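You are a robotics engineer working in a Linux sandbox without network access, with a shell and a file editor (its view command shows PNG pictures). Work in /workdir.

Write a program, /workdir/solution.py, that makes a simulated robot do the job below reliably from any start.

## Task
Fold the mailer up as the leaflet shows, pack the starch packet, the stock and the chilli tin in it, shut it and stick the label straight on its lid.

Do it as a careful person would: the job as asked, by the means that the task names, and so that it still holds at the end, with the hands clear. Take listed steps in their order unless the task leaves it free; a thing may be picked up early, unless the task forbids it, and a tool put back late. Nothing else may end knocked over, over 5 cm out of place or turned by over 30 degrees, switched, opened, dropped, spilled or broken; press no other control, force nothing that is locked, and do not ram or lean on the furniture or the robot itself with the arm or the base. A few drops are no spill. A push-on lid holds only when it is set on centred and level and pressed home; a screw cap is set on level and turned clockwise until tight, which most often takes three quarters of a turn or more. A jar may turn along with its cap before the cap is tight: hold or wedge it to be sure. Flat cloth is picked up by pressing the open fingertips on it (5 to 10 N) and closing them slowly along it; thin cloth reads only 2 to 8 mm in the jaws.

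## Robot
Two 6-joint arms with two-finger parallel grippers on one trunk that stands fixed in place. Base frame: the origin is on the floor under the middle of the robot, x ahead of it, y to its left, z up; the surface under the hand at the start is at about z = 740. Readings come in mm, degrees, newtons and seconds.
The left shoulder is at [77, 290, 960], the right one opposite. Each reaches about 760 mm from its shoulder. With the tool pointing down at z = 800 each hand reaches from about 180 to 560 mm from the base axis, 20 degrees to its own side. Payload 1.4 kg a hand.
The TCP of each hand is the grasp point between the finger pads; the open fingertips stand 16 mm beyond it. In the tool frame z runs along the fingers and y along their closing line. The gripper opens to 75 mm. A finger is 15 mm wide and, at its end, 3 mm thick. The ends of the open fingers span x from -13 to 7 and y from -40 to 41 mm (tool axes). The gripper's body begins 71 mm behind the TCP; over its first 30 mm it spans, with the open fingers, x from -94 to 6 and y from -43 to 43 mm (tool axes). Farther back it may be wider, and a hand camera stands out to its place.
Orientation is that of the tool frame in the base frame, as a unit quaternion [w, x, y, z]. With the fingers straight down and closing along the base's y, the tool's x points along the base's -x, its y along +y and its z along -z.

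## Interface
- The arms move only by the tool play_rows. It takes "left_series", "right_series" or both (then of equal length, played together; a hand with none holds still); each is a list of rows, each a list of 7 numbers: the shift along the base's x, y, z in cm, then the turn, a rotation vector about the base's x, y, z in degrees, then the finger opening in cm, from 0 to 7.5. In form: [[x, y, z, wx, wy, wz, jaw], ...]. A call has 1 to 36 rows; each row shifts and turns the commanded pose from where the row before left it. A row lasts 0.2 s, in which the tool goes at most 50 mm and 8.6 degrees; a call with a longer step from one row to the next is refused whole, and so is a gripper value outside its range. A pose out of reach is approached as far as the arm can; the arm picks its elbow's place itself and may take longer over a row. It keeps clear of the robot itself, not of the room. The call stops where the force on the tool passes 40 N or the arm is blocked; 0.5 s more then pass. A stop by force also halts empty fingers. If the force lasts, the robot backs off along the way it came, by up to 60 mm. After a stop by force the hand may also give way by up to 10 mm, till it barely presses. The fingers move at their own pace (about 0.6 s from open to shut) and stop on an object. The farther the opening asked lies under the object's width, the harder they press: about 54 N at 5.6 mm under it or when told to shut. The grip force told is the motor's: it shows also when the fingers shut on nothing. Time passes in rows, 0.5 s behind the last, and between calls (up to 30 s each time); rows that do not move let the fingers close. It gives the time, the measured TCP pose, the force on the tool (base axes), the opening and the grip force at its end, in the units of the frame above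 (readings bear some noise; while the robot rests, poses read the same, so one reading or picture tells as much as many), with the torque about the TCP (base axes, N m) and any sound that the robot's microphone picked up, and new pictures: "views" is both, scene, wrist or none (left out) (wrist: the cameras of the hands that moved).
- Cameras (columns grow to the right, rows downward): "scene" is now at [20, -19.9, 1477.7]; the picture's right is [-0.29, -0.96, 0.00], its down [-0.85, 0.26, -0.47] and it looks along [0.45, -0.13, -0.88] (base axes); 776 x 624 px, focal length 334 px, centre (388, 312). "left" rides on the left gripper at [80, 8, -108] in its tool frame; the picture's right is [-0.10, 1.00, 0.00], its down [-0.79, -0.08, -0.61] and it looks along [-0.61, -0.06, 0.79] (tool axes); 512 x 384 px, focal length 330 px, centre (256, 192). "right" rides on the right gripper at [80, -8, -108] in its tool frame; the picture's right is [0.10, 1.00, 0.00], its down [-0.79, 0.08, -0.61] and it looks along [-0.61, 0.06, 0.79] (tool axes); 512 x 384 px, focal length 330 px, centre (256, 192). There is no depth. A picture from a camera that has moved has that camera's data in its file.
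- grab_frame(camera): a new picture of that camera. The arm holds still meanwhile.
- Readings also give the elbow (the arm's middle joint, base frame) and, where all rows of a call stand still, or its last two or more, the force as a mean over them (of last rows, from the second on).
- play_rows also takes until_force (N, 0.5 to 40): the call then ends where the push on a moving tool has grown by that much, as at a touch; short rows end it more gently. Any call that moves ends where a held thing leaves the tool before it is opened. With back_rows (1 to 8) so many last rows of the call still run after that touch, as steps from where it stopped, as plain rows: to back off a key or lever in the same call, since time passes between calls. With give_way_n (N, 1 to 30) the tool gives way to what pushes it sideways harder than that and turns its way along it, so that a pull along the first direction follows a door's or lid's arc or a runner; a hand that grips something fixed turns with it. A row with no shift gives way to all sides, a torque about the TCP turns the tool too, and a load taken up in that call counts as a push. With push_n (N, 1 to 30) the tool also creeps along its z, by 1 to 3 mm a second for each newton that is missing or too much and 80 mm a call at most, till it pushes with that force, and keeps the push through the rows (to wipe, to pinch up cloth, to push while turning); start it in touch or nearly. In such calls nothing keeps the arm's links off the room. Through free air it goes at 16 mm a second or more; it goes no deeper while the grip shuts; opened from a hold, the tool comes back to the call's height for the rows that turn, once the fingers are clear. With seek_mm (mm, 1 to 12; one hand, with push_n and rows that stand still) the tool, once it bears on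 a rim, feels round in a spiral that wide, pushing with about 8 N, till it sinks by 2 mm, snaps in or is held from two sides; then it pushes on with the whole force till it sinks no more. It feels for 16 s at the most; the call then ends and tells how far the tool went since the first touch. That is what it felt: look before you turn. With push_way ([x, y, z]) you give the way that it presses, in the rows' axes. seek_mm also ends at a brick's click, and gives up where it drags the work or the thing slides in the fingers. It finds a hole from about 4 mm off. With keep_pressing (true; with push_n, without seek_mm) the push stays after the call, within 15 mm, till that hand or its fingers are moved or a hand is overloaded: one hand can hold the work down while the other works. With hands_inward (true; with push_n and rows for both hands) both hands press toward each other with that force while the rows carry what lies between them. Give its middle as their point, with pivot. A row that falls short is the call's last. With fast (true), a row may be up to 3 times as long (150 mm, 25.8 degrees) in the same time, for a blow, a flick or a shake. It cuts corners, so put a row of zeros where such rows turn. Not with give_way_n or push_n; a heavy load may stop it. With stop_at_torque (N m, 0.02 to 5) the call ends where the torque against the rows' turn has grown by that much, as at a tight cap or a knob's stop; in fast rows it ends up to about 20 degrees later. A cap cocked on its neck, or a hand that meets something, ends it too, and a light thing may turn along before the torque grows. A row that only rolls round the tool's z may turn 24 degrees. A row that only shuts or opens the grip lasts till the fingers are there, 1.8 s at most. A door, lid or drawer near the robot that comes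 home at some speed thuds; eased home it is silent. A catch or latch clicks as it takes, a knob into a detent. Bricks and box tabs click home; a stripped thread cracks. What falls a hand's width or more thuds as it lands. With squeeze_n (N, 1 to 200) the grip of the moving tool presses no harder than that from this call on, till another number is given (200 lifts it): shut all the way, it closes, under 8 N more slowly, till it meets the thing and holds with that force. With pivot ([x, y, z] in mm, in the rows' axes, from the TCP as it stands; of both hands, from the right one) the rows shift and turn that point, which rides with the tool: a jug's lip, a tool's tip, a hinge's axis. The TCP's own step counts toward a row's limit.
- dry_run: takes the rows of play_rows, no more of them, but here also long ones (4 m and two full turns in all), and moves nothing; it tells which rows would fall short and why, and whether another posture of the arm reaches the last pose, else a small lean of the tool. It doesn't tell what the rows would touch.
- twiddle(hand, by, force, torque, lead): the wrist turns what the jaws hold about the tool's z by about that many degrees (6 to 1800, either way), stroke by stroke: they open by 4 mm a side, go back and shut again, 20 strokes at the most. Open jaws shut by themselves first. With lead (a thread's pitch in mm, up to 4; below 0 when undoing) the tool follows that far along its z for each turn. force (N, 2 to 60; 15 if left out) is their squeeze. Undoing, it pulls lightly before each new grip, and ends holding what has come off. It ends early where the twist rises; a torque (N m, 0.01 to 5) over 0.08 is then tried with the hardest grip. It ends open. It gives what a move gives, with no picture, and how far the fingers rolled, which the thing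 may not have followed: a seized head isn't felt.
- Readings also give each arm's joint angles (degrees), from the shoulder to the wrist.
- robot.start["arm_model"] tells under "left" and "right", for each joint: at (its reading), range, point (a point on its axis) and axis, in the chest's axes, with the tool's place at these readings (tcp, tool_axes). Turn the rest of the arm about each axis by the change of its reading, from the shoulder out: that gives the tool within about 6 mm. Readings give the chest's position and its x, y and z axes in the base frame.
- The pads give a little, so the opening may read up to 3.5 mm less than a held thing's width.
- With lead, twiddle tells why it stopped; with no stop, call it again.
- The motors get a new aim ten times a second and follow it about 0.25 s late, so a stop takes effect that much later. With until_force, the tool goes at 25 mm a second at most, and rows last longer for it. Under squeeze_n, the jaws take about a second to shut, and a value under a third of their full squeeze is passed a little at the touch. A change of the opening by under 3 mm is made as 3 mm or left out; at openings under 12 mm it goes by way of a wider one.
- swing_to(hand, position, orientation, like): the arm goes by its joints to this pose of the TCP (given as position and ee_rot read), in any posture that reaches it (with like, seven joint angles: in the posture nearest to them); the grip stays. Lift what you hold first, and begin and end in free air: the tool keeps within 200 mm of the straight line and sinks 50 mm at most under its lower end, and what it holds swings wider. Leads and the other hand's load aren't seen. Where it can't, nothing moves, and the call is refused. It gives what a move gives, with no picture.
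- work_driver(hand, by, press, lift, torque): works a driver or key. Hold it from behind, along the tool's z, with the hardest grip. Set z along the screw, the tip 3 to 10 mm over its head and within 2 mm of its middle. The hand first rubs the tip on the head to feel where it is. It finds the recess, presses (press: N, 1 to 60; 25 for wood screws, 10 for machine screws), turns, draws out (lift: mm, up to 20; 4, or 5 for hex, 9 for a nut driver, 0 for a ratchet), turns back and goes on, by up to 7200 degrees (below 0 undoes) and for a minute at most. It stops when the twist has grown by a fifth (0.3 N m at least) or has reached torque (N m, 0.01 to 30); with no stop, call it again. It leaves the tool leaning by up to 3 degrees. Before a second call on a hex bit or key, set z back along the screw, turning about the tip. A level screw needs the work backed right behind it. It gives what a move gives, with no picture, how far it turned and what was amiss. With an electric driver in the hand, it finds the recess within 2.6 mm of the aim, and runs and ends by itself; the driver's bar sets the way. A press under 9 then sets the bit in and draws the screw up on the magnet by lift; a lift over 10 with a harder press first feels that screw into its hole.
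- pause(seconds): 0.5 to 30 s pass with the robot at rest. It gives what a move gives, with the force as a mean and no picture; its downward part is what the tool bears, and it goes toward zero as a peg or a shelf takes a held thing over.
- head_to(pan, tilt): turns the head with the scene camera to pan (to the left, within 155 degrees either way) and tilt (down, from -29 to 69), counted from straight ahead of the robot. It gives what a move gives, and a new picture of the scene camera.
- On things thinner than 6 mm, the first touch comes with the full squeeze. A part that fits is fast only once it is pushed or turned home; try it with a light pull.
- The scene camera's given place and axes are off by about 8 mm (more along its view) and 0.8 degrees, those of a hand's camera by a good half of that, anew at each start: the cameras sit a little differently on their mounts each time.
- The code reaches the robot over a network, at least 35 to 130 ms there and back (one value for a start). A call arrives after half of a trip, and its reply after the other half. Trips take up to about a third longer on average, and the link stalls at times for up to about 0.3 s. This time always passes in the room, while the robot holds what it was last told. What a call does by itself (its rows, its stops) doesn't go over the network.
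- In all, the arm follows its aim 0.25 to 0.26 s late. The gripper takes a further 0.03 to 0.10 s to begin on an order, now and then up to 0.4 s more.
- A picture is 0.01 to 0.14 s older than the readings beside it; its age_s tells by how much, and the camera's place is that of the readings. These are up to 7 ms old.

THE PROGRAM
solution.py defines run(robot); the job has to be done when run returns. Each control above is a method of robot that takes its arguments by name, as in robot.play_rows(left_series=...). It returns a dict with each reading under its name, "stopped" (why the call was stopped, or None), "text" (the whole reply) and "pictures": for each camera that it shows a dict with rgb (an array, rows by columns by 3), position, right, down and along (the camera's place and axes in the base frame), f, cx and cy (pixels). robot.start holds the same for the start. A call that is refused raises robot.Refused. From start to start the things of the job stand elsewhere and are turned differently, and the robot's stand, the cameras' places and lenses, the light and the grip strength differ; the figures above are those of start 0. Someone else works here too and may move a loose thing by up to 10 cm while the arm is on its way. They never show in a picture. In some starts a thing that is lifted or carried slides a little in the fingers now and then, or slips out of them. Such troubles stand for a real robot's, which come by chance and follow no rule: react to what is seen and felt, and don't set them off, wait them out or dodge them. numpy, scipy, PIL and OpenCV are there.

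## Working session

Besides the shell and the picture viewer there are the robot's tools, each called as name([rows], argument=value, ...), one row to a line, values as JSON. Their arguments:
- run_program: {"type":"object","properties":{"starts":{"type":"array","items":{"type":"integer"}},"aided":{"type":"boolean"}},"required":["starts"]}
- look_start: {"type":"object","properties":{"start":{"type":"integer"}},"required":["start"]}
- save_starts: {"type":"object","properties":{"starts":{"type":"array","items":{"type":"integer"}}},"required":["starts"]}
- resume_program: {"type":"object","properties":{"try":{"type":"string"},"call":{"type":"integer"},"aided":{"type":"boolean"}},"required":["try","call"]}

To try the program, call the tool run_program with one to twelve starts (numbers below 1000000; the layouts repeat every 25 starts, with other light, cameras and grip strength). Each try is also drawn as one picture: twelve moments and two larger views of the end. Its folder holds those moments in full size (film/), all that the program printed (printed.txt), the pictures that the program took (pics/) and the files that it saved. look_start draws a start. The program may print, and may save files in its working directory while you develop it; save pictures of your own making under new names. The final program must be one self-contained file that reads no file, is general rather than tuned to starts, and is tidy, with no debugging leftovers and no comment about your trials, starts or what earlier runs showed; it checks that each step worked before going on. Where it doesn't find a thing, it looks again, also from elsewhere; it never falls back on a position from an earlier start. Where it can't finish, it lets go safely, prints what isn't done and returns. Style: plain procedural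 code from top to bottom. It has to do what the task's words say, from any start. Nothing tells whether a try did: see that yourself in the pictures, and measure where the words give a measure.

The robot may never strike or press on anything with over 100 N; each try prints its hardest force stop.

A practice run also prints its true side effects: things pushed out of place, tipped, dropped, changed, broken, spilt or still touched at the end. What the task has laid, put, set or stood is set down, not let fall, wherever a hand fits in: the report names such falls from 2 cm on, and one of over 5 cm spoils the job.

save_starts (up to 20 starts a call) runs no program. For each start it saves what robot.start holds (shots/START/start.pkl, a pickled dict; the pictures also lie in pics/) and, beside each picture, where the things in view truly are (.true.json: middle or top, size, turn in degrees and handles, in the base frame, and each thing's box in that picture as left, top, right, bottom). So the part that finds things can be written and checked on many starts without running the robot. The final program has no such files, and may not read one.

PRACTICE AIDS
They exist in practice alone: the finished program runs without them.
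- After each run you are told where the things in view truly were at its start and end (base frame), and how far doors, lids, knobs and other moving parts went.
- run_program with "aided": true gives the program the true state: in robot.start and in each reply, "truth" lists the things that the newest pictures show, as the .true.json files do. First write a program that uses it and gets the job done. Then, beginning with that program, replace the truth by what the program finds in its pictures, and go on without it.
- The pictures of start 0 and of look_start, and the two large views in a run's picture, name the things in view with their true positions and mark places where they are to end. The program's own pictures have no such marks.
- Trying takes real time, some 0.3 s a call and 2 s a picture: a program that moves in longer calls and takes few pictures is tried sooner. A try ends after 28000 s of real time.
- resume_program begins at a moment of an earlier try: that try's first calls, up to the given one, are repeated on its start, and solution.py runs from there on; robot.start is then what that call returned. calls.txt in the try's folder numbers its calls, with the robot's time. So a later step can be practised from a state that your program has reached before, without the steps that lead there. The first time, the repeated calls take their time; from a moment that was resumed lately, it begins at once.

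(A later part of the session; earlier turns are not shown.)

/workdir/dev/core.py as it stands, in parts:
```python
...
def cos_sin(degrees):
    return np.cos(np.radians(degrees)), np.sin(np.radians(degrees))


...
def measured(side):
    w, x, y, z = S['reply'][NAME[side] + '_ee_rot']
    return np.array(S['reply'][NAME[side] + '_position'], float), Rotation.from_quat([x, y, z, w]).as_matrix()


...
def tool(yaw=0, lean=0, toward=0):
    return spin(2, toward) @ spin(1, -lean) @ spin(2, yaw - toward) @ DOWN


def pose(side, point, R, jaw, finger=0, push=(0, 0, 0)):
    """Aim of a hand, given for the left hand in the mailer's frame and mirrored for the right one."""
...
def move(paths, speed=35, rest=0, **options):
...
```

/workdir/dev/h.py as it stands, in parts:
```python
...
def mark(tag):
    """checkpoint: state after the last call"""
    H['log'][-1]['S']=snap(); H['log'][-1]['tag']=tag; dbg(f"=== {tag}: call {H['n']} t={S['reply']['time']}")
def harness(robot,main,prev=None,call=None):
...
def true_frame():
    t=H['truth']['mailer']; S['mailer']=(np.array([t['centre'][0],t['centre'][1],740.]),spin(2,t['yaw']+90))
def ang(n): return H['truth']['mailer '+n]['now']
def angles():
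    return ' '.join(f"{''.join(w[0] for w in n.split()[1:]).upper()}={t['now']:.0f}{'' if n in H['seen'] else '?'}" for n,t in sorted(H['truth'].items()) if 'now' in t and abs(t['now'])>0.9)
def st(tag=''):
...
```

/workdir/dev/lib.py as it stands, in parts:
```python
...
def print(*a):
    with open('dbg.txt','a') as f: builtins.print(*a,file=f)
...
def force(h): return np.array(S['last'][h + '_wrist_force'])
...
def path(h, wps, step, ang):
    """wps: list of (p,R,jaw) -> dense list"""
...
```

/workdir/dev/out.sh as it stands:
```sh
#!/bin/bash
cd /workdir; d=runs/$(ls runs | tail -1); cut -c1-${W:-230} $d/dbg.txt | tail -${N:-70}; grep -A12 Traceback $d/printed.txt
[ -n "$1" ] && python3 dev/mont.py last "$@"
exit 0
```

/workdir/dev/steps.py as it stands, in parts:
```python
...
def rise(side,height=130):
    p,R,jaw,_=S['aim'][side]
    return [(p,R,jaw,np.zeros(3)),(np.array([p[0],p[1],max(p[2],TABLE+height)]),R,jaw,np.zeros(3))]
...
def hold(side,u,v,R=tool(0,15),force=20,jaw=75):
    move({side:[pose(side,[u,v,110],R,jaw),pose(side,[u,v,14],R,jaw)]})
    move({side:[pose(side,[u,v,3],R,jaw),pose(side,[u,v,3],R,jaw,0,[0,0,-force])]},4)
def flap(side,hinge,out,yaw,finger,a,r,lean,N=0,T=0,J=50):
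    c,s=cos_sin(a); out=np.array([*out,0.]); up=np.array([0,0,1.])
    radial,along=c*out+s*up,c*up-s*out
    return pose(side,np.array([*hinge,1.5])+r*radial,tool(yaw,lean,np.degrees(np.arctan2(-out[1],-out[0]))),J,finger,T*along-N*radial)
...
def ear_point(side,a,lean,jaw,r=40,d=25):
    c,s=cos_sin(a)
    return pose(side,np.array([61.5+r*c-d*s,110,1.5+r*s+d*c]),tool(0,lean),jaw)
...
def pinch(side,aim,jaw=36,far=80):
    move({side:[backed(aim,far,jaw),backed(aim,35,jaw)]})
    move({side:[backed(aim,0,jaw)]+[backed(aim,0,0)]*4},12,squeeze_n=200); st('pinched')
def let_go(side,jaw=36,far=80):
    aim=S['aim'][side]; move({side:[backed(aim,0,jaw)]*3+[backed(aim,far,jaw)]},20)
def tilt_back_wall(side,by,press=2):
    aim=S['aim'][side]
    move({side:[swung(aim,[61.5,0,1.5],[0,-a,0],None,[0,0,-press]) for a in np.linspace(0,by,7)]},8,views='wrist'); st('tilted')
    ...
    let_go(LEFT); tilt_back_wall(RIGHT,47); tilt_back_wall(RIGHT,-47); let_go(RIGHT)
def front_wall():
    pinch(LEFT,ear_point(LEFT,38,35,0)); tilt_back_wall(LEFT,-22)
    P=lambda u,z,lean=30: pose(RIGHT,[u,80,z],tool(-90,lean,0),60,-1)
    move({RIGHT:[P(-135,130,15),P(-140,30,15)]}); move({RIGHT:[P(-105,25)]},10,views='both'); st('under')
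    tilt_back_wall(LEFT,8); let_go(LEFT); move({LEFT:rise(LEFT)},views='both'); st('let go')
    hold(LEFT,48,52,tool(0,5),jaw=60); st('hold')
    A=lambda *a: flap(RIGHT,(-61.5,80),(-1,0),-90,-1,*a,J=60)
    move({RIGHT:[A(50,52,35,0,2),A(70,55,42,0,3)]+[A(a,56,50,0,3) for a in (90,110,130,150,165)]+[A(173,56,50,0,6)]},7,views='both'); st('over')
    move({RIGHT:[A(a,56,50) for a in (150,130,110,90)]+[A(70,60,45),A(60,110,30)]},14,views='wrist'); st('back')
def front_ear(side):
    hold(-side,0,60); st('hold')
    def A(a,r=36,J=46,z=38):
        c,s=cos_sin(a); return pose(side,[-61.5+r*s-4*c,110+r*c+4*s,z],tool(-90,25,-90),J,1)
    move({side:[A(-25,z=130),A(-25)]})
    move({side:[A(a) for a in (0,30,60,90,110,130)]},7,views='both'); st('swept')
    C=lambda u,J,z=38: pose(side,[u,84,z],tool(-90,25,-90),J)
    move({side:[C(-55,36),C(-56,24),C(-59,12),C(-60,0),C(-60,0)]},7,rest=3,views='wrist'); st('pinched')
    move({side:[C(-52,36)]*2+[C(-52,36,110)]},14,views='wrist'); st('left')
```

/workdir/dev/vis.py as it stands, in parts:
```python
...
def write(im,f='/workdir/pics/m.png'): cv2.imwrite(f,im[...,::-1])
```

```bash
cd /workdir; ls pics
python3 - <<'E'
import cv2
im=cv2.imread('/workdir/runs/025_start2/film.png'); print(im.shape)
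E
```

```text
m.png
m2.png
(1000, 1280, 3)
```

View /workdir/runs/025_start2/film.png

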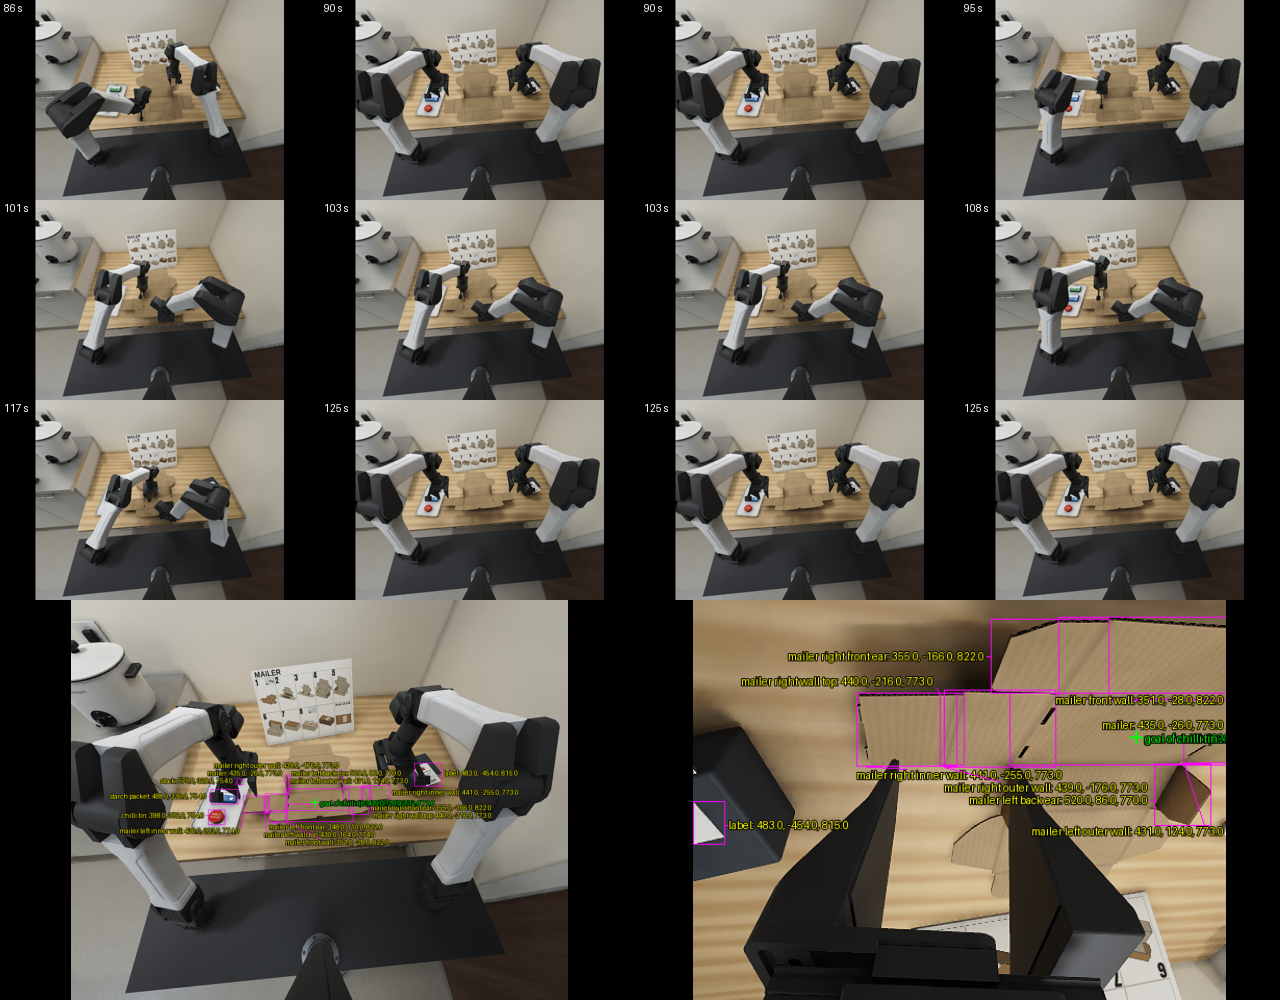

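```bash
cd /workdir
python3 - <<'E'
import re
s=open('/workdir/dev/steps.py').read()
a=s.index('def front_wall():'); b=s.index('def front_ear(side):')
s=s[:a]+'''def front_wall():
    pinch(RIGHT,ear_point(RIGHT,38,35,0)); tilt_back_wall(RIGHT,-22)
    P=lambda u,z,lean=30: pose(LEFT,[u,80,z],tool(-90,lean,0),60,-1)
    move({LEFT:[P(-135,130,15),P(-140,26,15)]}); move({LEFT:[P(-108,24)]},10,views='both'); st('under')
    tilt_back_wall(RIGHT,8); let_go(RIGHT); move({RIGHT:rise(RIGHT)},views='both'); st('let go')
    H=lambda u,z,F=0: pose(RIGHT,[u,58,z],tool(0,5),60,0,[0,0,-F])
    move({RIGHT:[H(26,110),H(26,40)]}); move({RIGHT:[H(23,3),H(23,3,20)]},5,views='wrist'); st('hold')
    A=lambda *a: flap(LEFT,(-61.5,80),(-1,0),-90,-1,*a,J=60)
    move({LEFT:[A(50,52,35,0,2),A(70,55,42,0,3),A(90,56,50,0,3)]},7,views='both'); st('up')
    move({LEFT:[A(a,56,50,0,4) for a in (110,130,150,165)]+[A(175,56,50,0,8)]},7,views='both'); st('over')
    move({LEFT:[A(a,56,50) for a in (150,130,110,90)]+[A(70,60,45),A(60,110,30)]},14,views='both'); st('back'); mark('front wall')
'''+s[b:]
s=s.replace("    hold(-side,0,60); st('hold')\n    def A(a,r=36","    def A(a,r=36")
open('/workdir/dev/steps.py','w').write(s)
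E
cat > solution.py <<'E'
import sys; sys.path.insert(0,'/workdir/dev')
from steps import *
def run(robot): harness(robot,main,'022',31)
def main():
    front_wall()
    if ang('front wall')<70: return
    true_frame(); front_ear(LEFT); mark('left front ear')
E
```

```text
(no output)
```

resume_program(try="022_start2", call=31, aided=true)

```text
start 2: the program ran to its end; ended at 123 s after 13 calls; force stops 0; side effects: kit box is still touched; picture: runs/026_start2/film.png
truly, at the start (base frame, mm): mailer middle [405.0, -50.0, 741.0], turned -97.0 degrees; starch packet middle [488.0, 336.0, 754.0], turned -97.0 degrees; mailer inside top [409.0, -51.0, 743.0], turned -97.0 degrees; stock middle [575.0, 320.0, 754.0], turned -97.0 degrees; chilli tin middle [398.0, 352.0, 754.0], turned -100.0 degrees; label middle [483.0, -454.0, 815.0], turned -75.0 degrees; mailer front wall middle [308.0, -38.0, 741.0], turned to 0.0 degrees (shut 90.0, open 0.0); mailer right front ear middle [292.0, -174.0, 741.0], turned to -0.0 degrees (shut 90.0, open 0.0); mailer left inner wall middle [434.0, 177.0, 741.0], turned to 0.0 degrees (shut 90.0, open 0.0); mailer left front ear middle [327.0, 99.0, 741.0], turned to -0.0 degrees (shut 90.0, open 0.0); mailer left wall top middle [429.0, 138.0, 741.0], turned to 0.0 degrees (shut 90.0, open 0.0); mailer left outer wall middle [424.0, 99.0, 741.0], turned to 0.0 degrees (shut 90.0, open 0.0); mailer right outer wall middle [386.0, -199.0, 741.0], turned to 0.0 degrees (shut 90.0, open 0.0); white goods tray middle [485.0, 337.0, 747.0], turned -100.0 degrees; mailer right wall top middle [381.0, -239.0, 741.0], turned to 0.0 degrees (shut 90.0, open 0.0); mailer back wall middle [502.0, -63.0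, 741.0], turned to -0.0 degrees (shut 90.0, open 0.0)
truly, at the end (base frame, mm): mailer middle [432.0, -25.0, 741.0], turned -99.0 degrees; starch packet middle [488.0, 336.0, 754.0], turned -97.0 degrees; mailer inside top [436.0, -26.0, 743.0], turned -99.0 degrees; stock middle [575.0, 320.0, 754.0], turned -97.0 degrees; label middle [483.0, -454.0, 815.0], turned -75.0 degrees; mailer right back ear middle [489.0, -148.0, 784.0], turned to 85.5 degrees (shut 90.0, open 0.0); mailer right outer wall middle [408.0, -173.0, 742.0], turned to 0.0 degrees (shut 90.0, open 0.0); mailer back wall middle [523.0, -40.0, 761.0], turned to 32.6 degrees (shut 90.0, open 0.0); mailer front wall middle [339.0, -10.0, 758.0], turned to 26.2 degrees (shut 90.0, open 0.0); mailer right wall top middle [402.0, -213.0, 742.0], turned to 0.0 degrees (shut 90.0, open 0.0); mailer right front ear middle [318.0, -146.0, 757.0], turned to 0.0 degrees (shut 90.0, open 0.0); mailer left front ear middle [362.0, 125.0, 757.0], turned to 0.4 degrees (shut 90.0, open 0.0); mailer right inner wall middle [396.0, -251.0, 742.0], turned to -0.0 degrees (shut 90.0, open 0.0); mailer lid middle [604.0, -53.0, 812.0], turned to -1.1 degrees (shut 90.0, open 0.0); mailer right lid wing middle [584.0, -181.0, 812.0], turned to -1.1 degrees (shut 90.0, open 0.0); mailer left back ear middle [524.0, 71.0, 784.0], turned to 90.4 degrees (shut 90.0, open 0.0)
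truly, parts that move: mailer front wall turns from 90 (shut) to 0 (open) degrees: 0 at the start, 0 to 56.5 on the way, 26.2 at the end; mailer right front ear turns from 90 (shut) to 0 (open) degrees: -0 at the start, -0 to -0 on the way, 0 at the end; mailer left inner wall turns from 90 (shut) to 0 (open) degrees: 0 at the start, 0 to 0 on the way, -0 at the end; mailer left front ear turns from 90 (shut) to 0 (open) degrees: -0 at the start, -0 to 0.4 on the way, 0.4 at the end; mailer left wall top turns from 90 (shut) to 0 (open) degrees: 0 at the start, 0 to 0 on the way, 0 at the end; mailer left outer wall turns from 90 (shut) to 0 (open) degrees: 0 at the start, 0 to 0.1 on the way, 0 at the end; mailer right outer wall turns from 90 (shut) to 0 (open) degrees: 0 at the start, 0 to 0.8 on the way, 0 at the end; mailer right wall top turns from 90 (shut) to 0 (open) degrees: 0 at the start, 0 to 0 on the way, 0 at the end
```

```bash
cd /workdir; dev/out.sh _ -c 5 -s 0.55
```

```text
#33 pinched L[-33 209 191]e[2 0 1]F[-2 0 -1]w50 R[ 80 -108 46]e[2 2 0]F[0 0 1]w2 M[409 -30 742]-88,0 BW=37 LBE=91? L=-1 RBE=91 RLW=-1
#34 tilted L[-33 209 192]e[2 0 2]F[-2 0 0]w50 R[ 95 -109 38]e[2 1 1]F[-4 -1 2]w2 M[413 -30 763]-88,20 BW=35 LBE=91? L=-1 RBE=90 RLW=-1
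#36 under L[-86 84 37]e[-4 4 -2]F[ 2 -2 0]w59 R[ 95 -109 38]e[2 1 1]F[-4 -2 2]w2 M[412 -30 759]-89,16 BW=32 LBE=90 L=-1 RBE=90 RLW=-1
#37 tilted L[-86 84 37]e[-4 4 -2]F[ 1 -2 -1]w59 R[ 89 -107 42]e[2 3 1]F[1 1 3]w2 M[412 -30 759]-89,16 BW=39 LBE=90 L=-1 RBE=90 RLW=-1
#39 let go L[-86 83 37]e[-4 3 -2]F[ 1 -2 -1]w59 R[ 59 -110 115]e[0 0 0]F[ 2 1 -1]w36 M[415 -30 765]-89,22 BW=35 LBE=90 L=-1? RBE=90 RLW=-1
#41 hold L[-92 86 33]e[-10 6 -6]F[-1 0 -2]w59 R[ 21 -56 0]e[-2 2 -3]F[ 3 1 23]w60 M[416 -27 741]-92,0 BW=33 FW=24 LBE=90? L=-1 RBE=86 RLW=-1
#42 up L[-57 88 65]e[-14 8 -16]F[-4 1 -1]w59 R[ 22 -56 0]e[-1 2 -3]F[ 1 1 22]w60 M[419 -26 741]-93,0 BW=33 FW=56 LBE=90 L=-1? RBE=86 RLW=-1?
#43 over L[-16 94 22]e[-29 14 -8]F[-20 12 29]w59 R[ 27 -56 0]e[ 4 2 -3]F[ 2 0 22]w60 M[433 -25 741]-100,0 BW=33 FW=40 LBE=90 L=-1 RBE=86 RLW=-1?
#44 back L[-91 81 113]e[0 1 1]F[-1 3 0]w59 R[ 26 -56 1]e[ 3 2 -2]F[ 2 1 23]w60 M[432 -25 741]-99,0 BW=33 FW=26 LBE=90 L=-1 RBE=86 RLW=-1
=== front wall: call 44 t=123.1
/workdir/runs/026_start2 16
```

View /workdir/pics/m.png

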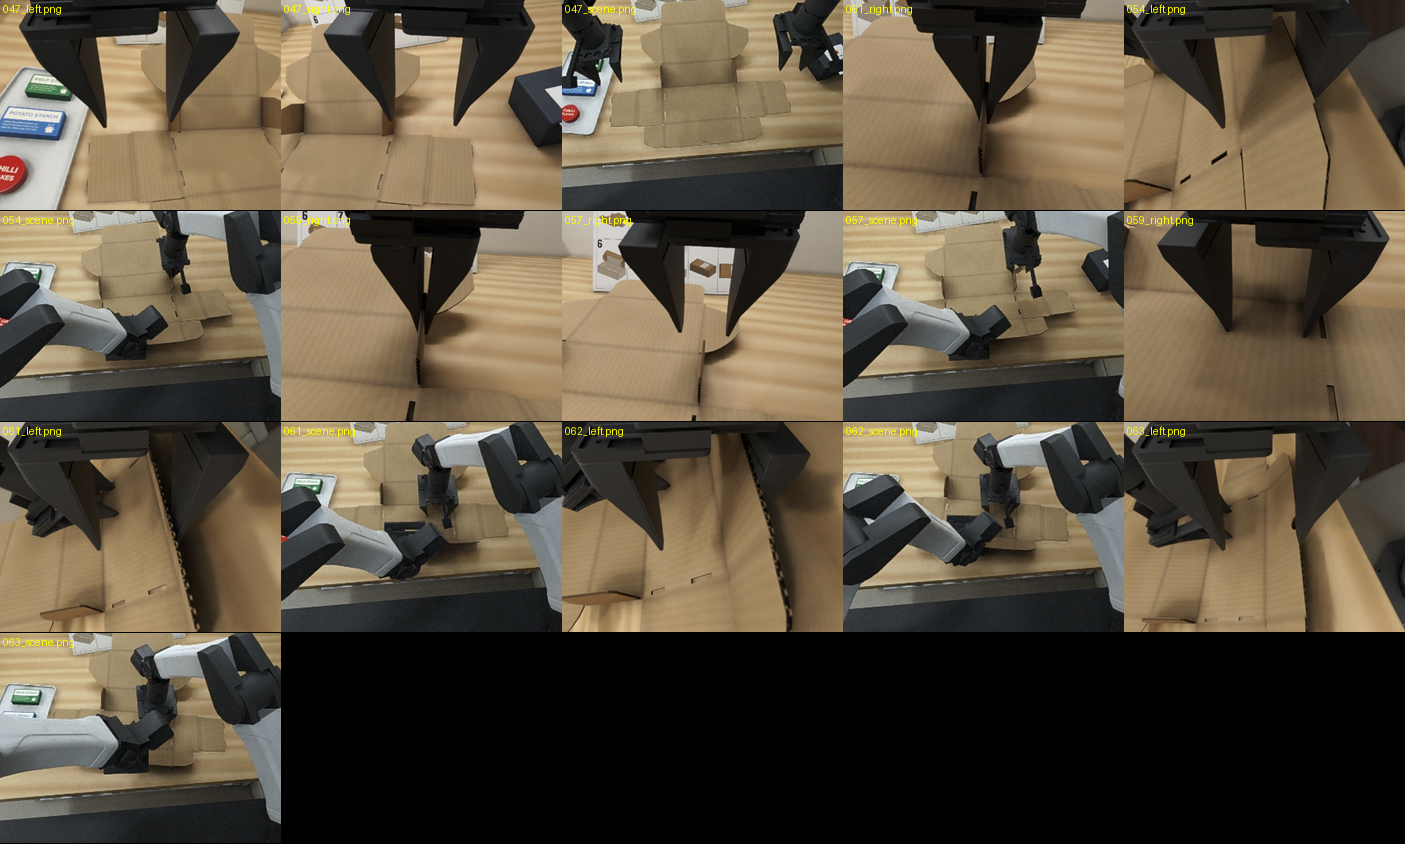

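```bash
cd /workdir
python3 - <<'E'
s=open('/workdir/dev/steps.py').read()
s+='''
def tip_error(side):
    p,R=measured(side); aim=S['aim'][side]
    return p+R@[2,0,16]-aim[0]-aim[1]@[2,0,16]
def fold(side,aim_at,angles,force,views='none'):
    """aim_at(a,T) ; force(a) expected ; adapts to lag"""
    extra=0
    for a0,a1 in zip(angles,angles[1:]):
        if not move({side:[aim_at(a,force(a)+extra) for a in np.linspace(a0,a1,4)[1:]]},8,views=views): return False
        way=aim_at(a1,1)[3]-aim_at(a1,0)[3]
        lag=-tip_error(side)@way
        extra=np.clip(extra+0.25*lag,-4,8); st(f'a={a1} lag={lag:.0f} extra={extra:.1f}')
    return True
def front_fold():
    A=lambda a,T=0,r=None: flap(LEFT,(-61.5,80),(-1,0),-90,-1,a,r or np.interp(a,[20,50],[57,60]),np.interp(a,[20,60,100],[30,35,50]),.3*T*(a<150),T,J=60)
    fold(LEFT,A,[25,45,70,95,120,145,165,176],lambda a:2+a*.05,'both')
    move({LEFT:[A(a,(a-90)*.08) for a in (150,130,110,90)]+[A(70,0,62),A(60,0,110)]},10,views='both'); st('back'); mark('front wall')
'''
open('/workdir/dev/steps.py','w').write(s)
E
cat > solution.py <<'E'
import sys; sys.path.insert(0,'/workdir/dev')
from steps import *
def run(robot): harness(robot,main,'026',41)
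def main():
    true_frame(); front_fold()
E
```

```text
(no output)
```

resume_program(try="026_start2", call=41, aided=true)

```text
start 2: the program ran to its end; ended at 126 s after 7 calls; force stops 1, the hardest at 40 N; side effects: kit box is still touched; picture: runs/027_start2/film.png
truly, at the start (base frame, mm): mailer middle [405.0, -50.0, 741.0], turned -97.0 degrees; starch packet middle [488.0, 336.0, 754.0], turned -97.0 degrees; mailer inside top [409.0, -51.0, 743.0], turned -97.0 degrees; stock middle [575.0, 320.0, 754.0], turned -97.0 degrees; chilli tin middle [398.0, 352.0, 754.0], turned -100.0 degrees; label middle [483.0, -454.0, 815.0], turned -75.0 degrees; mailer front wall middle [308.0, -38.0, 741.0], turned to 0.0 degrees (shut 90.0, open 0.0); mailer right front ear middle [292.0, -174.0, 741.0], turned to -0.0 degrees (shut 90.0, open 0.0); mailer left inner wall middle [434.0, 177.0, 741.0], turned to 0.0 degrees (shut 90.0, open 0.0); mailer left front ear middle [327.0, 99.0, 741.0], turned to -0.0 degrees (shut 90.0, open 0.0); mailer left wall top middle [429.0, 138.0, 741.0], turned to 0.0 degrees (shut 90.0, open 0.0); mailer left outer wall middle [424.0, 99.0, 741.0], turned to 0.0 degrees (shut 90.0, open 0.0); mailer right outer wall middle [386.0, -199.0, 741.0], turned to 0.0 degrees (shut 90.0, open 0.0); white goods tray middle [485.0, 337.0, 747.0], turned -100.0 degrees; mailer right wall top middle [381.0, -239.0, 741.0], turned to 0.0 degrees (shut 90.0, open 0.0); mailer back wall middle [502.0, -63.0, 741.0], turned to -0.0 degrees (shut 90.0, open 0.0)
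truly, at the end (base frame, mm): mailer middle [451.0, -28.0, 741.0], turned -102.0 degrees; starch packet middle [488.0, 336.0, 754.0], turned -97.0 degrees; mailer inside top [455.0, -29.0, 743.0], turned -102.0 degrees; stock middle [575.0, 320.0, 754.0], turned -97.0 degrees; label middle [483.0, -454.0, 815.0], turned -75.0 degrees; mailer right outer wall middle [418.0, -175.0, 742.0], turned to 0.0 degrees (shut 90.0, open 0.0); mailer front wall middle [380.0, -13.0, 776.0], turned to 72.5 degrees (shut 90.0, open 0.0); mailer right back ear middle [501.0, -154.0, 784.0], turned to 85.5 degrees (shut 90.0, open 0.0); mailer right front ear middle [350.0, -147.0, 775.0], turned to -1.7 degrees (shut 90.0, open 0.0); mailer back wall middle [541.0, -48.0, 761.0], turned to 32.1 degrees (shut 90.0, open 0.0); mailer right wall top middle [410.0, -214.0, 742.0], turned to -0.0 degrees (shut 90.0, open 0.0); mailer left front ear middle [409.0, 122.0, 775.0], turned to -1.7 degrees (shut 90.0, open 0.0); mailer right inner wall middle [401.0, -252.0, 742.0], turned to -0.1 degrees (shut 90.0, open 0.0); mailer left back ear middle [549.0, 62.0, 784.0], turned to 90.4 degrees (shut 90.0, open 0.0); mailer lid middle [621.0, -66.0, 811.0], turned to -1.1 degrees (shut 90.0, open 0.0); mailer right lid wing middle [594.0, -193.0, 811.0], turned to -1.1 degrees (shut 90.0, open 0.0)
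truly, parts that move: mailer front wall turns from 90 (shut) to 0 (open) degrees: 0 at the start, 0 to 141.7 on the way, 72.5 at the end; mailer right front ear turns from 90 (shut) to 0 (open) degrees: -0 at the start, -13 to -0 on the way, -1.7 at the end; mailer left inner wall turns from 90 (shut) to 0 (open) degrees: 0 at the start, -0.1 to 0 on the way, -0.1 at the end; mailer left front ear turns from 90 (shut) to 0 (open) degrees: -0 at the start, -13 to 0.4 on the way, -1.7 at the end; mailer left wall top turns from 90 (shut) to 0 (open) degrees: 0 at the start, -0.1 to 0 on the way, -0.1 at the end; mailer left outer wall turns from 90 (shut) to 0 (open) degrees: 0 at the start, 0 to 0.1 on the way, 0.1 at the end; mailer right outer wall turns from 90 (shut) to 0 (open) degrees: 0 at the start, 0 to 0.8 on the way, 0 at the end; mailer right wall top turns from 90 (shut) to 0 (open) degrees: 0 at the start, 0 to 0 on the way, -0 at the end
```

```bash
cd /workdir; dev/out.sh _ -c 5 -s 0.55
```

```text
#42 a=45 lag=4 extra=1.0 L[-82 82 59]e[-4 2 -1]F[-4 0 -4]w59 R[ 18 -58 1]e[-1 2 -2]F[ 2 1 23]w60 M[417 -26 741]-92,0 BW=33 FW=45 LBE=90 L=-1 RBE=86? RLW=-1
#43 a=70 lag=-3 extra=0.4 L[-56 83 79]e[2 3 2]F[-3 -2 0]w59 R[ 18 -58 1]e[-1 2 -2]F[ 2 0 23]w60 M[417 -26 741]-92,0 BW=33 FW=74 LBE=90 L=-1 RBE=86 RLW=-1
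#44 a=95 lag=0 extra=0.4 L[-37 82 81]e[-1 2 -3]F[-4 0 2]w59 R[ 18 -58 1]e[-1 2 -2]F[ 0 0 23]w60 M[417 -26 741]-92,0 BW=33 FW=96 LBE=90 L=-1 RBE=86 RLW=-1
#45 a=120 lag=-6 extra=-1.1 L[-25 86 57]e[-12 6 -19]F[-6 4 4]w59 R[ 18 -58 1]e[-1 2 -2]F[ 1 1 23]w60 M[417 -26 741]-92,0 BW=33 FW=119 LBE=90 L=-1 RBE=86? RLW=-1
#46 a=145 lag=-6 extra=-2.5 L[-14 86 46]e[-20 6 -12]F[-11 0 14]w59 R[ 18 -58 1]e[-1 2 -2]F[ 2 1 24]w60 M[417 -26 741]-92,0 BW=33 FW=142 LBE=90 LFE=-13 L=-1 RBE=86? RFE=-13 RLW=-1
#47 STOPPED stopped in row 2 (right hand): the force on the tool passed its limit at 40 N (the readings are from after the stop); the commanded pose is now the measured one
#48 back L[-93 80 108]e[-2 0 -6]F[ 2 1 -2]w59 R[ 21 -57 4]e[0 0 0]F[0 0 1]w60 M[451 -28 741]-102,0 BW=32 FW=72 LBE=90 LFE=-2 L=-1 RBE=86 RFE=-2 RLW=-1
=== front wall: call 48 t=126.1
/workdir/runs/027_start2 15
```

```bash
cd /workdir
python3 - <<'E'
s=open('/workdir/dev/steps.py').read()
a=s.index('def fold(')
s=s[:a]+'''def fold(side,aim_at,angles,force,views='none'):
    """aim_at(a,T) ; force(a) expected ; adapts to lag"""
    extra=np.zeros(3)
    def A(a):
        p,R,jaw,push=aim_at(a,force(a)); return p,R,jaw,push+extra
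    for a0,a1 in zip(angles,angles[1:]):
        if not move({side:[A(a) for a in np.linspace(a0,a1,4)[1:]]},8,views=views): return False
        extra=np.clip(extra-0.2*tip_error(side),-6,6); st(f'a={a1} extra={extra}')
    return True
def front_fold():
    A=lambda a,T=0,r=None: flap(LEFT,(-61.5,80),(-1,0),-90,-1,a,r or np.interp(a,[20,50],[57,60]),np.interp(a,[20,60,100,140,170],[30,35,50,50,35]),0,T,J=60)
    fold(LEFT,A,[25,50,80,105,125,140],lambda a:2+a*.04,'wrist')
    H=lambda u,z,F=0: pose(RIGHT,[u,58,z],tool(0,5),60,0,[0,0,-F])
    move({RIGHT:[H(23,3,10)]},5)
    fold(LEFT,A,[140,150,160,170,176],lambda a:7.6+(a-140)*.35,'wrist')
    move({LEFT:[A(a,(a-90)*.08) for a in (150,130,110,90)]+[A(70,0,62),A(60,0,110)],RIGHT:[H(23,3,20)]},10,views='both'); st('back'); mark('front wall')
'''
open('/workdir/dev/steps.py','w').write(s)
E
```

```text
(no output)
```

resume_program(try="026_start2", call=41, aided=true)

```text
start 2: the program ran to its end; ended at 133 s after 11 calls; force stops 0; side effects: kit box is still touched; picture: runs/028_start2/film.png
truly, at the start (base frame, mm): mailer middle [405.0, -50.0, 741.0], turned -97.0 degrees; starch packet middle [488.0, 336.0, 754.0], turned -97.0 degrees; mailer inside top [409.0, -51.0, 743.0], turned -97.0 degrees; stock middle [575.0, 320.0, 754.0], turned -97.0 degrees; chilli tin middle [398.0, 352.0, 754.0], turned -100.0 degrees; label middle [483.0, -454.0, 815.0], turned -75.0 degrees; mailer front wall middle [308.0, -38.0, 741.0], turned to 0.0 degrees (shut 90.0, open 0.0); mailer right front ear middle [292.0, -174.0, 741.0], turned to -0.0 degrees (shut 90.0, open 0.0); mailer left inner wall middle [434.0, 177.0, 741.0], turned to 0.0 degrees (shut 90.0, open 0.0); mailer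 left front ear middle [327.0, 99.0, 741.0], turned to -0.0 degrees (shut 90.0, open 0.0); mailer left wall top middle [429.0, 138.0, 741.0], turned to 0.0 degrees (shut 90.0, open 0.0); mailer left outer wall middle [424.0, 99.0, 741.0], turned to 0.0 degrees (shut 90.0, open 0.0); mailer right outer wall middle [386.0, -199.0, 741.0], turned to 0.0 degrees (shut 90.0, open 0.0); white goods tray middle [485.0, 337.0, 747.0], turned -100.0 degrees; mailer right wall top middle [381.0, -239.0, 741.0], turned to 0.0 degrees (shut 90.0, open 0.0); mailer back wall middle [502.0, -63.0, 741.0], turned to -0.0 degrees (shut 90.0, open 0.0)
truly, at the end (base frame, mm): mailer middle [419.0, -26.0, 741.0], turned -93.0 degrees; starch packet middle [488.0, 336.0, 754.0], turned -97.0 degrees; mailer inside top [423.0, -27.0, 743.0], turned -93.0 degrees; stock middle [575.0, 320.0, 754.0], turned -97.0 degrees; label middle [483.0, -454.0, 815.0], turned -75.0 degrees; mailer back wall middle [511.0, -31.0, 761.0], turned to 32.9 degrees (shut 90.0, open 0.0); mailer right outer wall middle [411.0, -176.0, 742.0], turned to 0.3 degrees (shut 90.0, open 0.0); mailer front wall middle [360.0, -23.0, 778.0], turned to 93.6 degrees (shut 90.0, open 0.0); mailer left front ear middle [348.0, 108.0, 778.0], turned to -42.1 degrees (shut 90.0, open 0.0); mailer right front ear middle [334.0, -153.0, 778.0], turned to -42.1 degrees (shut 90.0, open 0.0); mailer right wall top middle [409.0, -216.0, 742.0], turned to 0.0 degrees (shut 90.0, open 0.0); mailer right inner wall middle [407.0, -255.0, 742.0], turned to -0.0 degrees (shut 90.0, open 0.0); mailer lid middle [592.0, -35.0, 813.0], turned to -1.1 degrees (shut 90.0, open 0.0); mailer left outer wall middle [427.0, 123.0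, 742.0], turned to 0.6 degrees (shut 90.0, open 0.0); mailer right lid wing middle [586.0, -165.0, 812.0], turned to -1.0 degrees (shut 90.0, open 0.0); mailer left back ear middle [500.0, 79.0, 784.0], turned to 90.5 degrees (shut 90.0, open 0.0)
truly, parts that move: mailer front wall turns from 90 (shut) to 0 (open) degrees: 0 at the start, 0 to 162.1 on the way, 93.6 at the end; mailer right front ear turns from 90 (shut) to 0 (open) degrees: -0 at the start, -78.8 to -0 on the way, -42.1 at the end; mailer left inner wall turns from 90 (shut) to 0 (open) degrees: 0 at the start, 0 to 0 on the way, 0 at the end; mailer left front ear turns from 90 (shut) to 0 (open) degrees: -0 at the start, -78.8 to 0.4 on the way, -42.1 at the end; mailer left wall top turns from 90 (shut) to 0 (open) degrees: 0 at the start, 0 to 0 on the way, 0 at the end; mailer left outer wall turns from 90 (shut) to 0 (open) degrees: 0 at the start, 0 to 0.6 on the way, 0.6 at the end; mailer right outer wall turns from 90 (shut) to 0 (open) degrees: 0 at the start, 0 to 0.7 on the way, 0.3 at the end; mailer right wall top turns from 90 (shut) to 0 (open) degrees: 0 at the start, 0 to 0 on the way, 0 at the end
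```

```bash
cd /workdir; dev/out.sh _ -c 5 -s 0.55
```

```text
#42 a=50 extra=[ 1.  -0.4  0.5] L[-80 82 61]e[-5 2 -3]F[-4 0 -3]w59 R[ 18 -58 1]e[-2 2 -2]F[ 2 1 23]w60 M[416 -26 741]-92,0 BW=33 FW=48 LBE=90 L=-1 RBE=86? RLW=-1
#43 a=80 extra=[ 0.9 -0.7 -0.1] L[-49 82 84]e[0 2 3]F[-3 0 -1]w59 R[ 18 -58 1]e[-1 2 -2]F[ 1 0 23]w60 M[416 -26 741]-92,0 BW=33 FW=83 LBE=90 L=-1 RBE=86 RLW=-1?
#44 a=105 extra=[ 0.6 -0.1 -0.6] L[-25 77 85]e[ 2 -3 3]F[-4 -1 0]w59 R[ 18 -58 1]e[-1 2 -2]F[ 0 0 23]w60 M[416 -26 741]-92,0 BW=33 FW=108 LBE=90 L=-1 RBE=86 RLW=-1?
#45 a=125 extra=[ 0.6 -0.3  0. ] L[-8 81 70]e[ 0 1 -3]F[-4 2 3]w59 R[ 18 -58 1]e[-1 2 -2]F[ 2 0 24]w60 M[416 -26 741]-92,0 BW=33 FW=130 LBE=90 L=-1 RBE=86 RLW=-1?
#46 a=140 extra=[ 1.4 -0.4  0.2] L[-1 81 62]e[-4 1 -1]F[-8 2 9]w59 R[ 18 -58 1]e[-1 2 -2]F[ 1 1 25]w60 M[416 -26 741]-92,0 BW=33 FW=140 LBE=90 LFE=-10 L=-1 RBE=86 RFE=-10 RLW=-1?
#48 a=150 extra=[ 0.8 -0.1 -0.4] L[ 8 81 55]e[-4 1 2]F[-9 0 12]w59 R[ 21 -59 2]e[-2 -1 -1]F[-3 -2 11]w60 M[419 -26 741]-93,0 BW=33 FW=146 LBE=90 LFE=-24 L=-1 RBE=86? RFE=-24 RLW=-1
#49 a=160 extra=[ 1.8 -0.2 -1.1] L[13 80 45]e[-5 0 3]F[-7 1 18]w58 R[ 21 -59 2]e[-2 -1 -1]F[-3 -1 12]w60 M[419 -26 741]-93,0 BW=33 FW=155 LBE=90 LFE=-53 L=-1 RBE=86? RFE=-53 RLW=-1
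#50 a=170 extra=[ 2.9 -0.3 -2.3] L[17 80 35]e[-6 0 6]F[-9 1 27]w58 R[ 22 -59 2]e[-1 -1 -1]F[-3 -1 12]w60 M[419 -26 741]-93,0 BW=33 FW=162 LBE=90 LFE=-79 L=-1 RBE=86? RFE=-79 RLW=-1?
#51 a=176 extra=[ 4.4 -0.6 -3.6] L[15 81 29]e[-8 1 6]F[-8 0 30]w60 R[ 22 -59 2]e[-1 -1 -1]F[-3 -2 12]w60 M[419 -26 741]-93,0 BW=33 FW=162 LBE=90 LFE=-79 L=-1 RBE=86? RFE=-79 RLW=-1?
#52 back L[-93 81 114]e[-1 1 0]F[ 0 1 -2]w61 R[ 20 -59 1]e[-3 -1 -2]F[ 0 0 22]w60 M[419 -26 741]-93,0 BW=33 FW=94 LBE=90 LFE=-42 L=-1 RBE=86? RFE=-42 RLW=-1
=== front wall: call 52 t=132.8
/workdir/runs/028_start2 13
```

```bash
cd /workdir
python3 - <<'E'
s=open('/workdir/dev/steps.py').read()
a=s.index('def front_ear(side):'); b=s.index('def tip_error')
s=s[:a]+s[b:]+'''def front_ear(side):
    def A(a,T=0,r=38,J=64,z=40):
        c,s=cos_sin(a); return pose(side,[-64+r*s-5*c,110+r*c+5*s,z],tool(-90,25,-90),J,1,[T*c,-T*s,0])
    move({side:rise(side)+[A(-70,z=130),A(-70)]},views='wrist'); st('at ear')
    fold(side,A,[-70,0,50,90,125],lambda a:max(0,1+a*.025),'wrist')
    C=lambda u,J,z=40,v=84: pose(side,[u,v,z],tool(-90,25,-90),J)
    move({side:[C(-60,50),C(-62,30),C(-63,12),C(-63,0),C(-63,0)]},7,rest=3,views='wrist'); st('pinched')
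    move({side:[C(-56,20),C(-50,50),C(-50,50,115,100)]},10,views='both'); st('left')
def holder(side,u=20,v=58,F=20):
    H=lambda z,F=0: pose(side,[u,v,z],tool(0,5),60,0,[0,0,-F])
    move({side:rise(side)+[H(130),H(16)]}); move({side:[H(3),H(3,F)]},5); st('hold')
'''
open('/workdir/dev/steps.py','w').write(s)
E
cat > solution.py <<'E'
import sys; sys.path.insert(0,'/workdir/dev')
from steps import *
def run(robot): harness(robot,main,'028',52)
def main():
    true_frame(); front_ear(LEFT); mark('left ear')
    true_frame(); holder(LEFT,20,72); move({RIGHT:rise(RIGHT)}); front_ear(RIGHT); mark('right ear')
E
```

```text
(no output)
```

resume_program(try="028_start2", call=52, aided=true)

```text
start 2: the program ran to its end; ended at 174 s after 17 calls; force stops 1, the hardest at 40 N; side effects: kit box is still touched; kit box left back ear is still touched; picture: runs/029_start2/film.png
truly, at the start (base frame, mm): mailer middle [405.0, -50.0, 741.0], turned -97.0 degrees; starch packet middle [488.0, 336.0, 754.0], turned -97.0 degrees; mailer inside top [409.0, -51.0, 743.0], turned -97.0 degrees; stock middle [575.0, 320.0, 754.0], turned -97.0 degrees; chilli tin middle [398.0, 352.0, 754.0], turned -100.0 degrees; label middle [483.0, -454.0, 815.0], turned -75.0 degrees; mailer front wall middle [308.0, -38.0, 741.0], turned to 0.0 degrees (shut 90.0, open 0.0); mailer right front ear middle [292.0, -174.0, 741.0], turned to -0.0 degrees (shut 90.0, open 0.0); mailer left inner wall middle [434.0, 177.0, 741.0], turned to 0.0 degrees (shut 90.0, open 0.0); mailer left front ear middle [327.0, 99.0, 741.0], turned to -0.0 degrees (shut 90.0, open 0.0); mailer left wall top middle [429.0, 138.0, 741.0], turned to 0.0 degrees (shut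 90.0, open 0.0); mailer left outer wall middle [424.0, 99.0, 741.0], turned to 0.0 degrees (shut 90.0, open 0.0); mailer right outer wall middle [386.0, -199.0, 741.0], turned to 0.0 degrees (shut 90.0, open 0.0); white goods tray middle [485.0, 337.0, 747.0], turned -100.0 degrees; mailer right wall top middle [381.0, -239.0, 741.0], turned to 0.0 degrees (shut 90.0, open 0.0); mailer back wall middle [502.0, -63.0, 741.0], turned to -0.0 degrees (shut 90.0, open 0.0)
truly, at the end (base frame, mm): mailer middle [443.0, -31.0, 741.0], turned -84.0 degrees; starch packet middle [488.0, 336.0, 754.0], turned -97.0 degrees; mailer inside top [447.0, -31.0, 743.0], turned -84.0 degrees; stock middle [575.0, 320.0, 754.0], turned -97.0 degrees; chilli tin middle [398.0, 352.0, 754.0], turned -100.0 degrees; label middle [483.0, -454.0, 815.0], turned -75.0 degrees; mailer left outer wall middle [427.0, 118.0, 742.0], turned to 0.0 degrees (shut 90.0, open 0.0); mailer left back ear middle [507.0, 101.0, 780.0], turned to 58.1 degrees (shut 90.0, open 0.0); mailer left front ear middle [364.0, 98.0, 777.0], turned to -11.3 degrees (shut 90.0, open 0.0); mailer left wall top middle [422.0, 158.0, 742.0], turned to 0.9 degrees (shut 90.0, open 0.0); mailer right front ear middle [384.0, -172.0, 778.0], turned to -33.0 degrees (shut 90.0, open 0.0); mailer front wall middle [385.0, -38.0, 778.0], turned to 93.8 degrees (shut 90.0, open 0.0); mailer left inner wall middle [418.0, 197.0, 742.0], turned to -0.0 degrees (shut 90.0, open 0.0); mailer back wall middle [535.0, -21.0, 761.0], turned to 33.0 degrees (shut 90.0, open 0.0); mailer right outer wall middle [460.0, -180.0, 742.0], turned to 0.0 degrees (shut 90.0, open 0.0); mailer left lid wing middle [601.0, 117.0, 813.0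], turned to 0.1 degrees (shut 90.0, open 0.0)
truly, parts that move: mailer front wall turns from 90 (shut) to 0 (open) degrees: 0 at the start, 0 to 162.1 on the way, 93.8 at the end; mailer right front ear turns from 90 (shut) to 0 (open) degrees: -0 at the start, -78.8 to -0 on the way, -33 at the end; mailer left inner wall turns from 90 (shut) to 0 (open) degrees: 0 at the start, -0.1 to 0 on the way, -0 at the end; mailer left front ear turns from 90 (shut) to 0 (open) degrees: -0 at the start, -78.8 to 9.1 on the way, -11.3 at the end; mailer left wall top turns from 90 (shut) to 0 (open) degrees: 0 at the start, -0.1 to 0.9 on the way, 0.9 at the end; mailer left outer wall turns from 90 (shut) to 0 (open) degrees: 0 at the start, -3.2 to 0.6 on the way, 0 at the end; mailer right outer wall turns from 90 (shut) to 0 (open) degrees: 0 at the start, 0 to 1.1 on the way, 0 at the end; mailer right wall top turns from 90 (shut) to 0 (open) degrees: 0 at the start, 0 to 0 on the way, 0 at the end
```

```bash
cd /workdir; dev/out.sh _ -c 5 -s 0.55
```

```text
#53 at ear L[-134 116 41]e[ 0 -3 1]F[-1 0 2]w64 R[ 18 -60 1]e[-3 -1 -2]F[ 1 1 21]w60 M[419 -26 741]-93,0 BW=33 FW=94 LBE=90? LFE=-42 L=-1 RBE=86? RFE=-42 RLW=-1
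#54 a=0 extra=[-0.7  0.5  0.1] L[-97 146 40]e[ 4 -2 0]F[0 0 0]w64 R[ 18 -60 1]e[-3 -1 -2]F[ 0 0 21]w60 M[419 -26 741]-93,0 BW=33 FW=94 LBE=90? LFE=2 L=-1 RBE=86? RFE=-42 RLW=-1?
#55 a=50 extra=[ 2.2 -0.3  0.2] L[-85 141 39]e[-15 3 -1]F[-5 4 2]w64 R[ 18 -60 1]e[-3 -1 -2]F[ 0 -1 22]w60 M[419 -26 742]-93,0 BW=33 FW=104 LBE=90 LFE=9 L=-1? RBE=86? RFE=-42 RLW=-1?
#56 a=90 extra=[ 5.7 -2.2  0.2] L[-76 124 40]e[-18 9 0]F[-6 4 2]w64 R[ 18 -59 2]e[-3 0 -1]F[ 0 0 22]w60 M[419 -26 743]-93,1 BW=33 FW=122 LBE=90 LFE=7 LOW=-3 L=-1 RBE=86? RFE=-42 RLW=-1? ROW=1
#57 a=125 extra=[-0.9  4.2 -3.9] L[-27 62 61]e[ 35 -30 21]F[-4 2 1]w64 R[ 19 -60 1]e[-2 -1 -2]F[ 2 2 21]w60 M[421 -27 741]-94,0 BW=33 FW=95 LBE=90 LFE=-11 L=-1 RBE=86? RFE=-42 RLW=-1?
#58 pinched L[-60 84 39]e[ 3 0 -1]F[ 2 -1 0]w2 R[ 19 -60 1]e[-3 -1 -2]F[ 0 0 22]w60 M[421 -27 741]-94,0 BW=33 FW=90 LBE=90 LFE=-11 L=-1 RBE=86? RFE=-42 RLW=-1?
#59 left L[-50 100 114]e[ 0 0 -1]F[ 2 -1 -2]w50 R[ 19 -60 1]e[-3 -1 -2]F[ 1 0 22]w60 M[421 -27 741]-94,0 BW=33 FW=90 LBE=90 LFE=-11 L=-1? RBE=86 RFE=-42 RLW=-1?
=== left ear: call 59 t=148.3
   #60 >> the left forearm leant on something, up to 9 N 
#61 STOPPED stopped in row 8 (left hand): the force on the tool passed its limit at 40 N (the readings are from after the stop); the commanded pose is now the measured one
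   #61 >> the left forearm leant on something, up to 5 N 
#61 hold L[ 7 101 9]e[0 0 0]F[2 0 0]w59 R[ 16 -59 4]e[0 0 0]F[0 0 1]w60 M[421 -27 742]-94,0 BW=35 FW=90 LBE=55 LFE=-11 L=-1? RBE=85 RFE=-42 RLW=-1?
#63 at ear L[ 9 99 9]e[ 2 -2 -1]F[0 0 0]w59 R[-134 -116 35]e[-1 2 -5]F[-1 0 3]w63 M[421 -27 742]-94,0 BW=35 FW=90 LBE=55 LFE=-11 L=-1? RBE=85? RFE=-42 RLW=-1?
#64 a=0 extra=[-1.5 -0.3  0.5] L[ 9 99 8]e[ 2 -2 -1]F[0 0 0]w59 R[ -94 -146 38]e[ 7 2 -2]F[-2 0 1]w63 M[434 -31 742]-88,0 BW=34 FW=90 LBE=56 LFE=-11 L=-1? RBE=85? RFE=-26 RLW=-1?
#65 a=50 extra=[-1.6 -1.1  0.9] L[ 9 99 8]e[ 2 -2 -1]F[ 0 1 -1]w59 R[ -70 -134 38]e[ 1 4 -2]F[-4 -1 2]w63 M[440 -31 741]-85,0 BW=34 FW=97 LBE=57 LFE=-11 L=-1? RBE=85? RFE=-22 RLW=-1?
#66 a=90 extra=[-0.5 -2.6  1.3] L[ 9 99 8]e[ 2 -2 -1]F[1 0 1]w59 R[ -64 -108 38]e[-6 7 -2]F[-4 -2 1]w63 M[442 -31 741]-84,0 BW=33 FW=98 LBE=58 LFE=-11 L=-1? RBE=85? RFE=-32 RLW=-1?
#67 a=125 extra=[ 1.8 -3.3  2.2] L[ 9 99 8]e[ 2 -2 -1]F[0 0 0]w59 R[-74 -90 35]e[-12 3 -5]F[0 0 1]w63 M[442 -31 741]-84,0 BW=33 FW=94 LBE=58 LFE=-11 L=-1? RBE=85? RFE=-33 RLW=-1?
#68 pinched L[ 9 99 8]e[ 2 -3 -1]F[0 0 0]w59 R[-63 -85 34]e[ 0 -1 -6]F[2 0 0]w0 M[442 -31 741]-84,0 BW=33 FW=94 LBE=58 LFE=-11 L=-1? RBE=85? RFE=-33 RLW=-1?
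#69 left L[ 9 98 8]e[ 2 -3 -1]F[-1 -1 1]w59 R[-49 -99 112]e[ 1 1 -3]F[ 0 1 -2]w50 M[443 -31 741]-84,0 BW=33 FW=94 LBE=58 LFE=-11 L=-1? RBE=85? RFE=-33 RLW=-1?
=== right ear: call 69 t=173.5
/workdir/runs/029_start2 19
```

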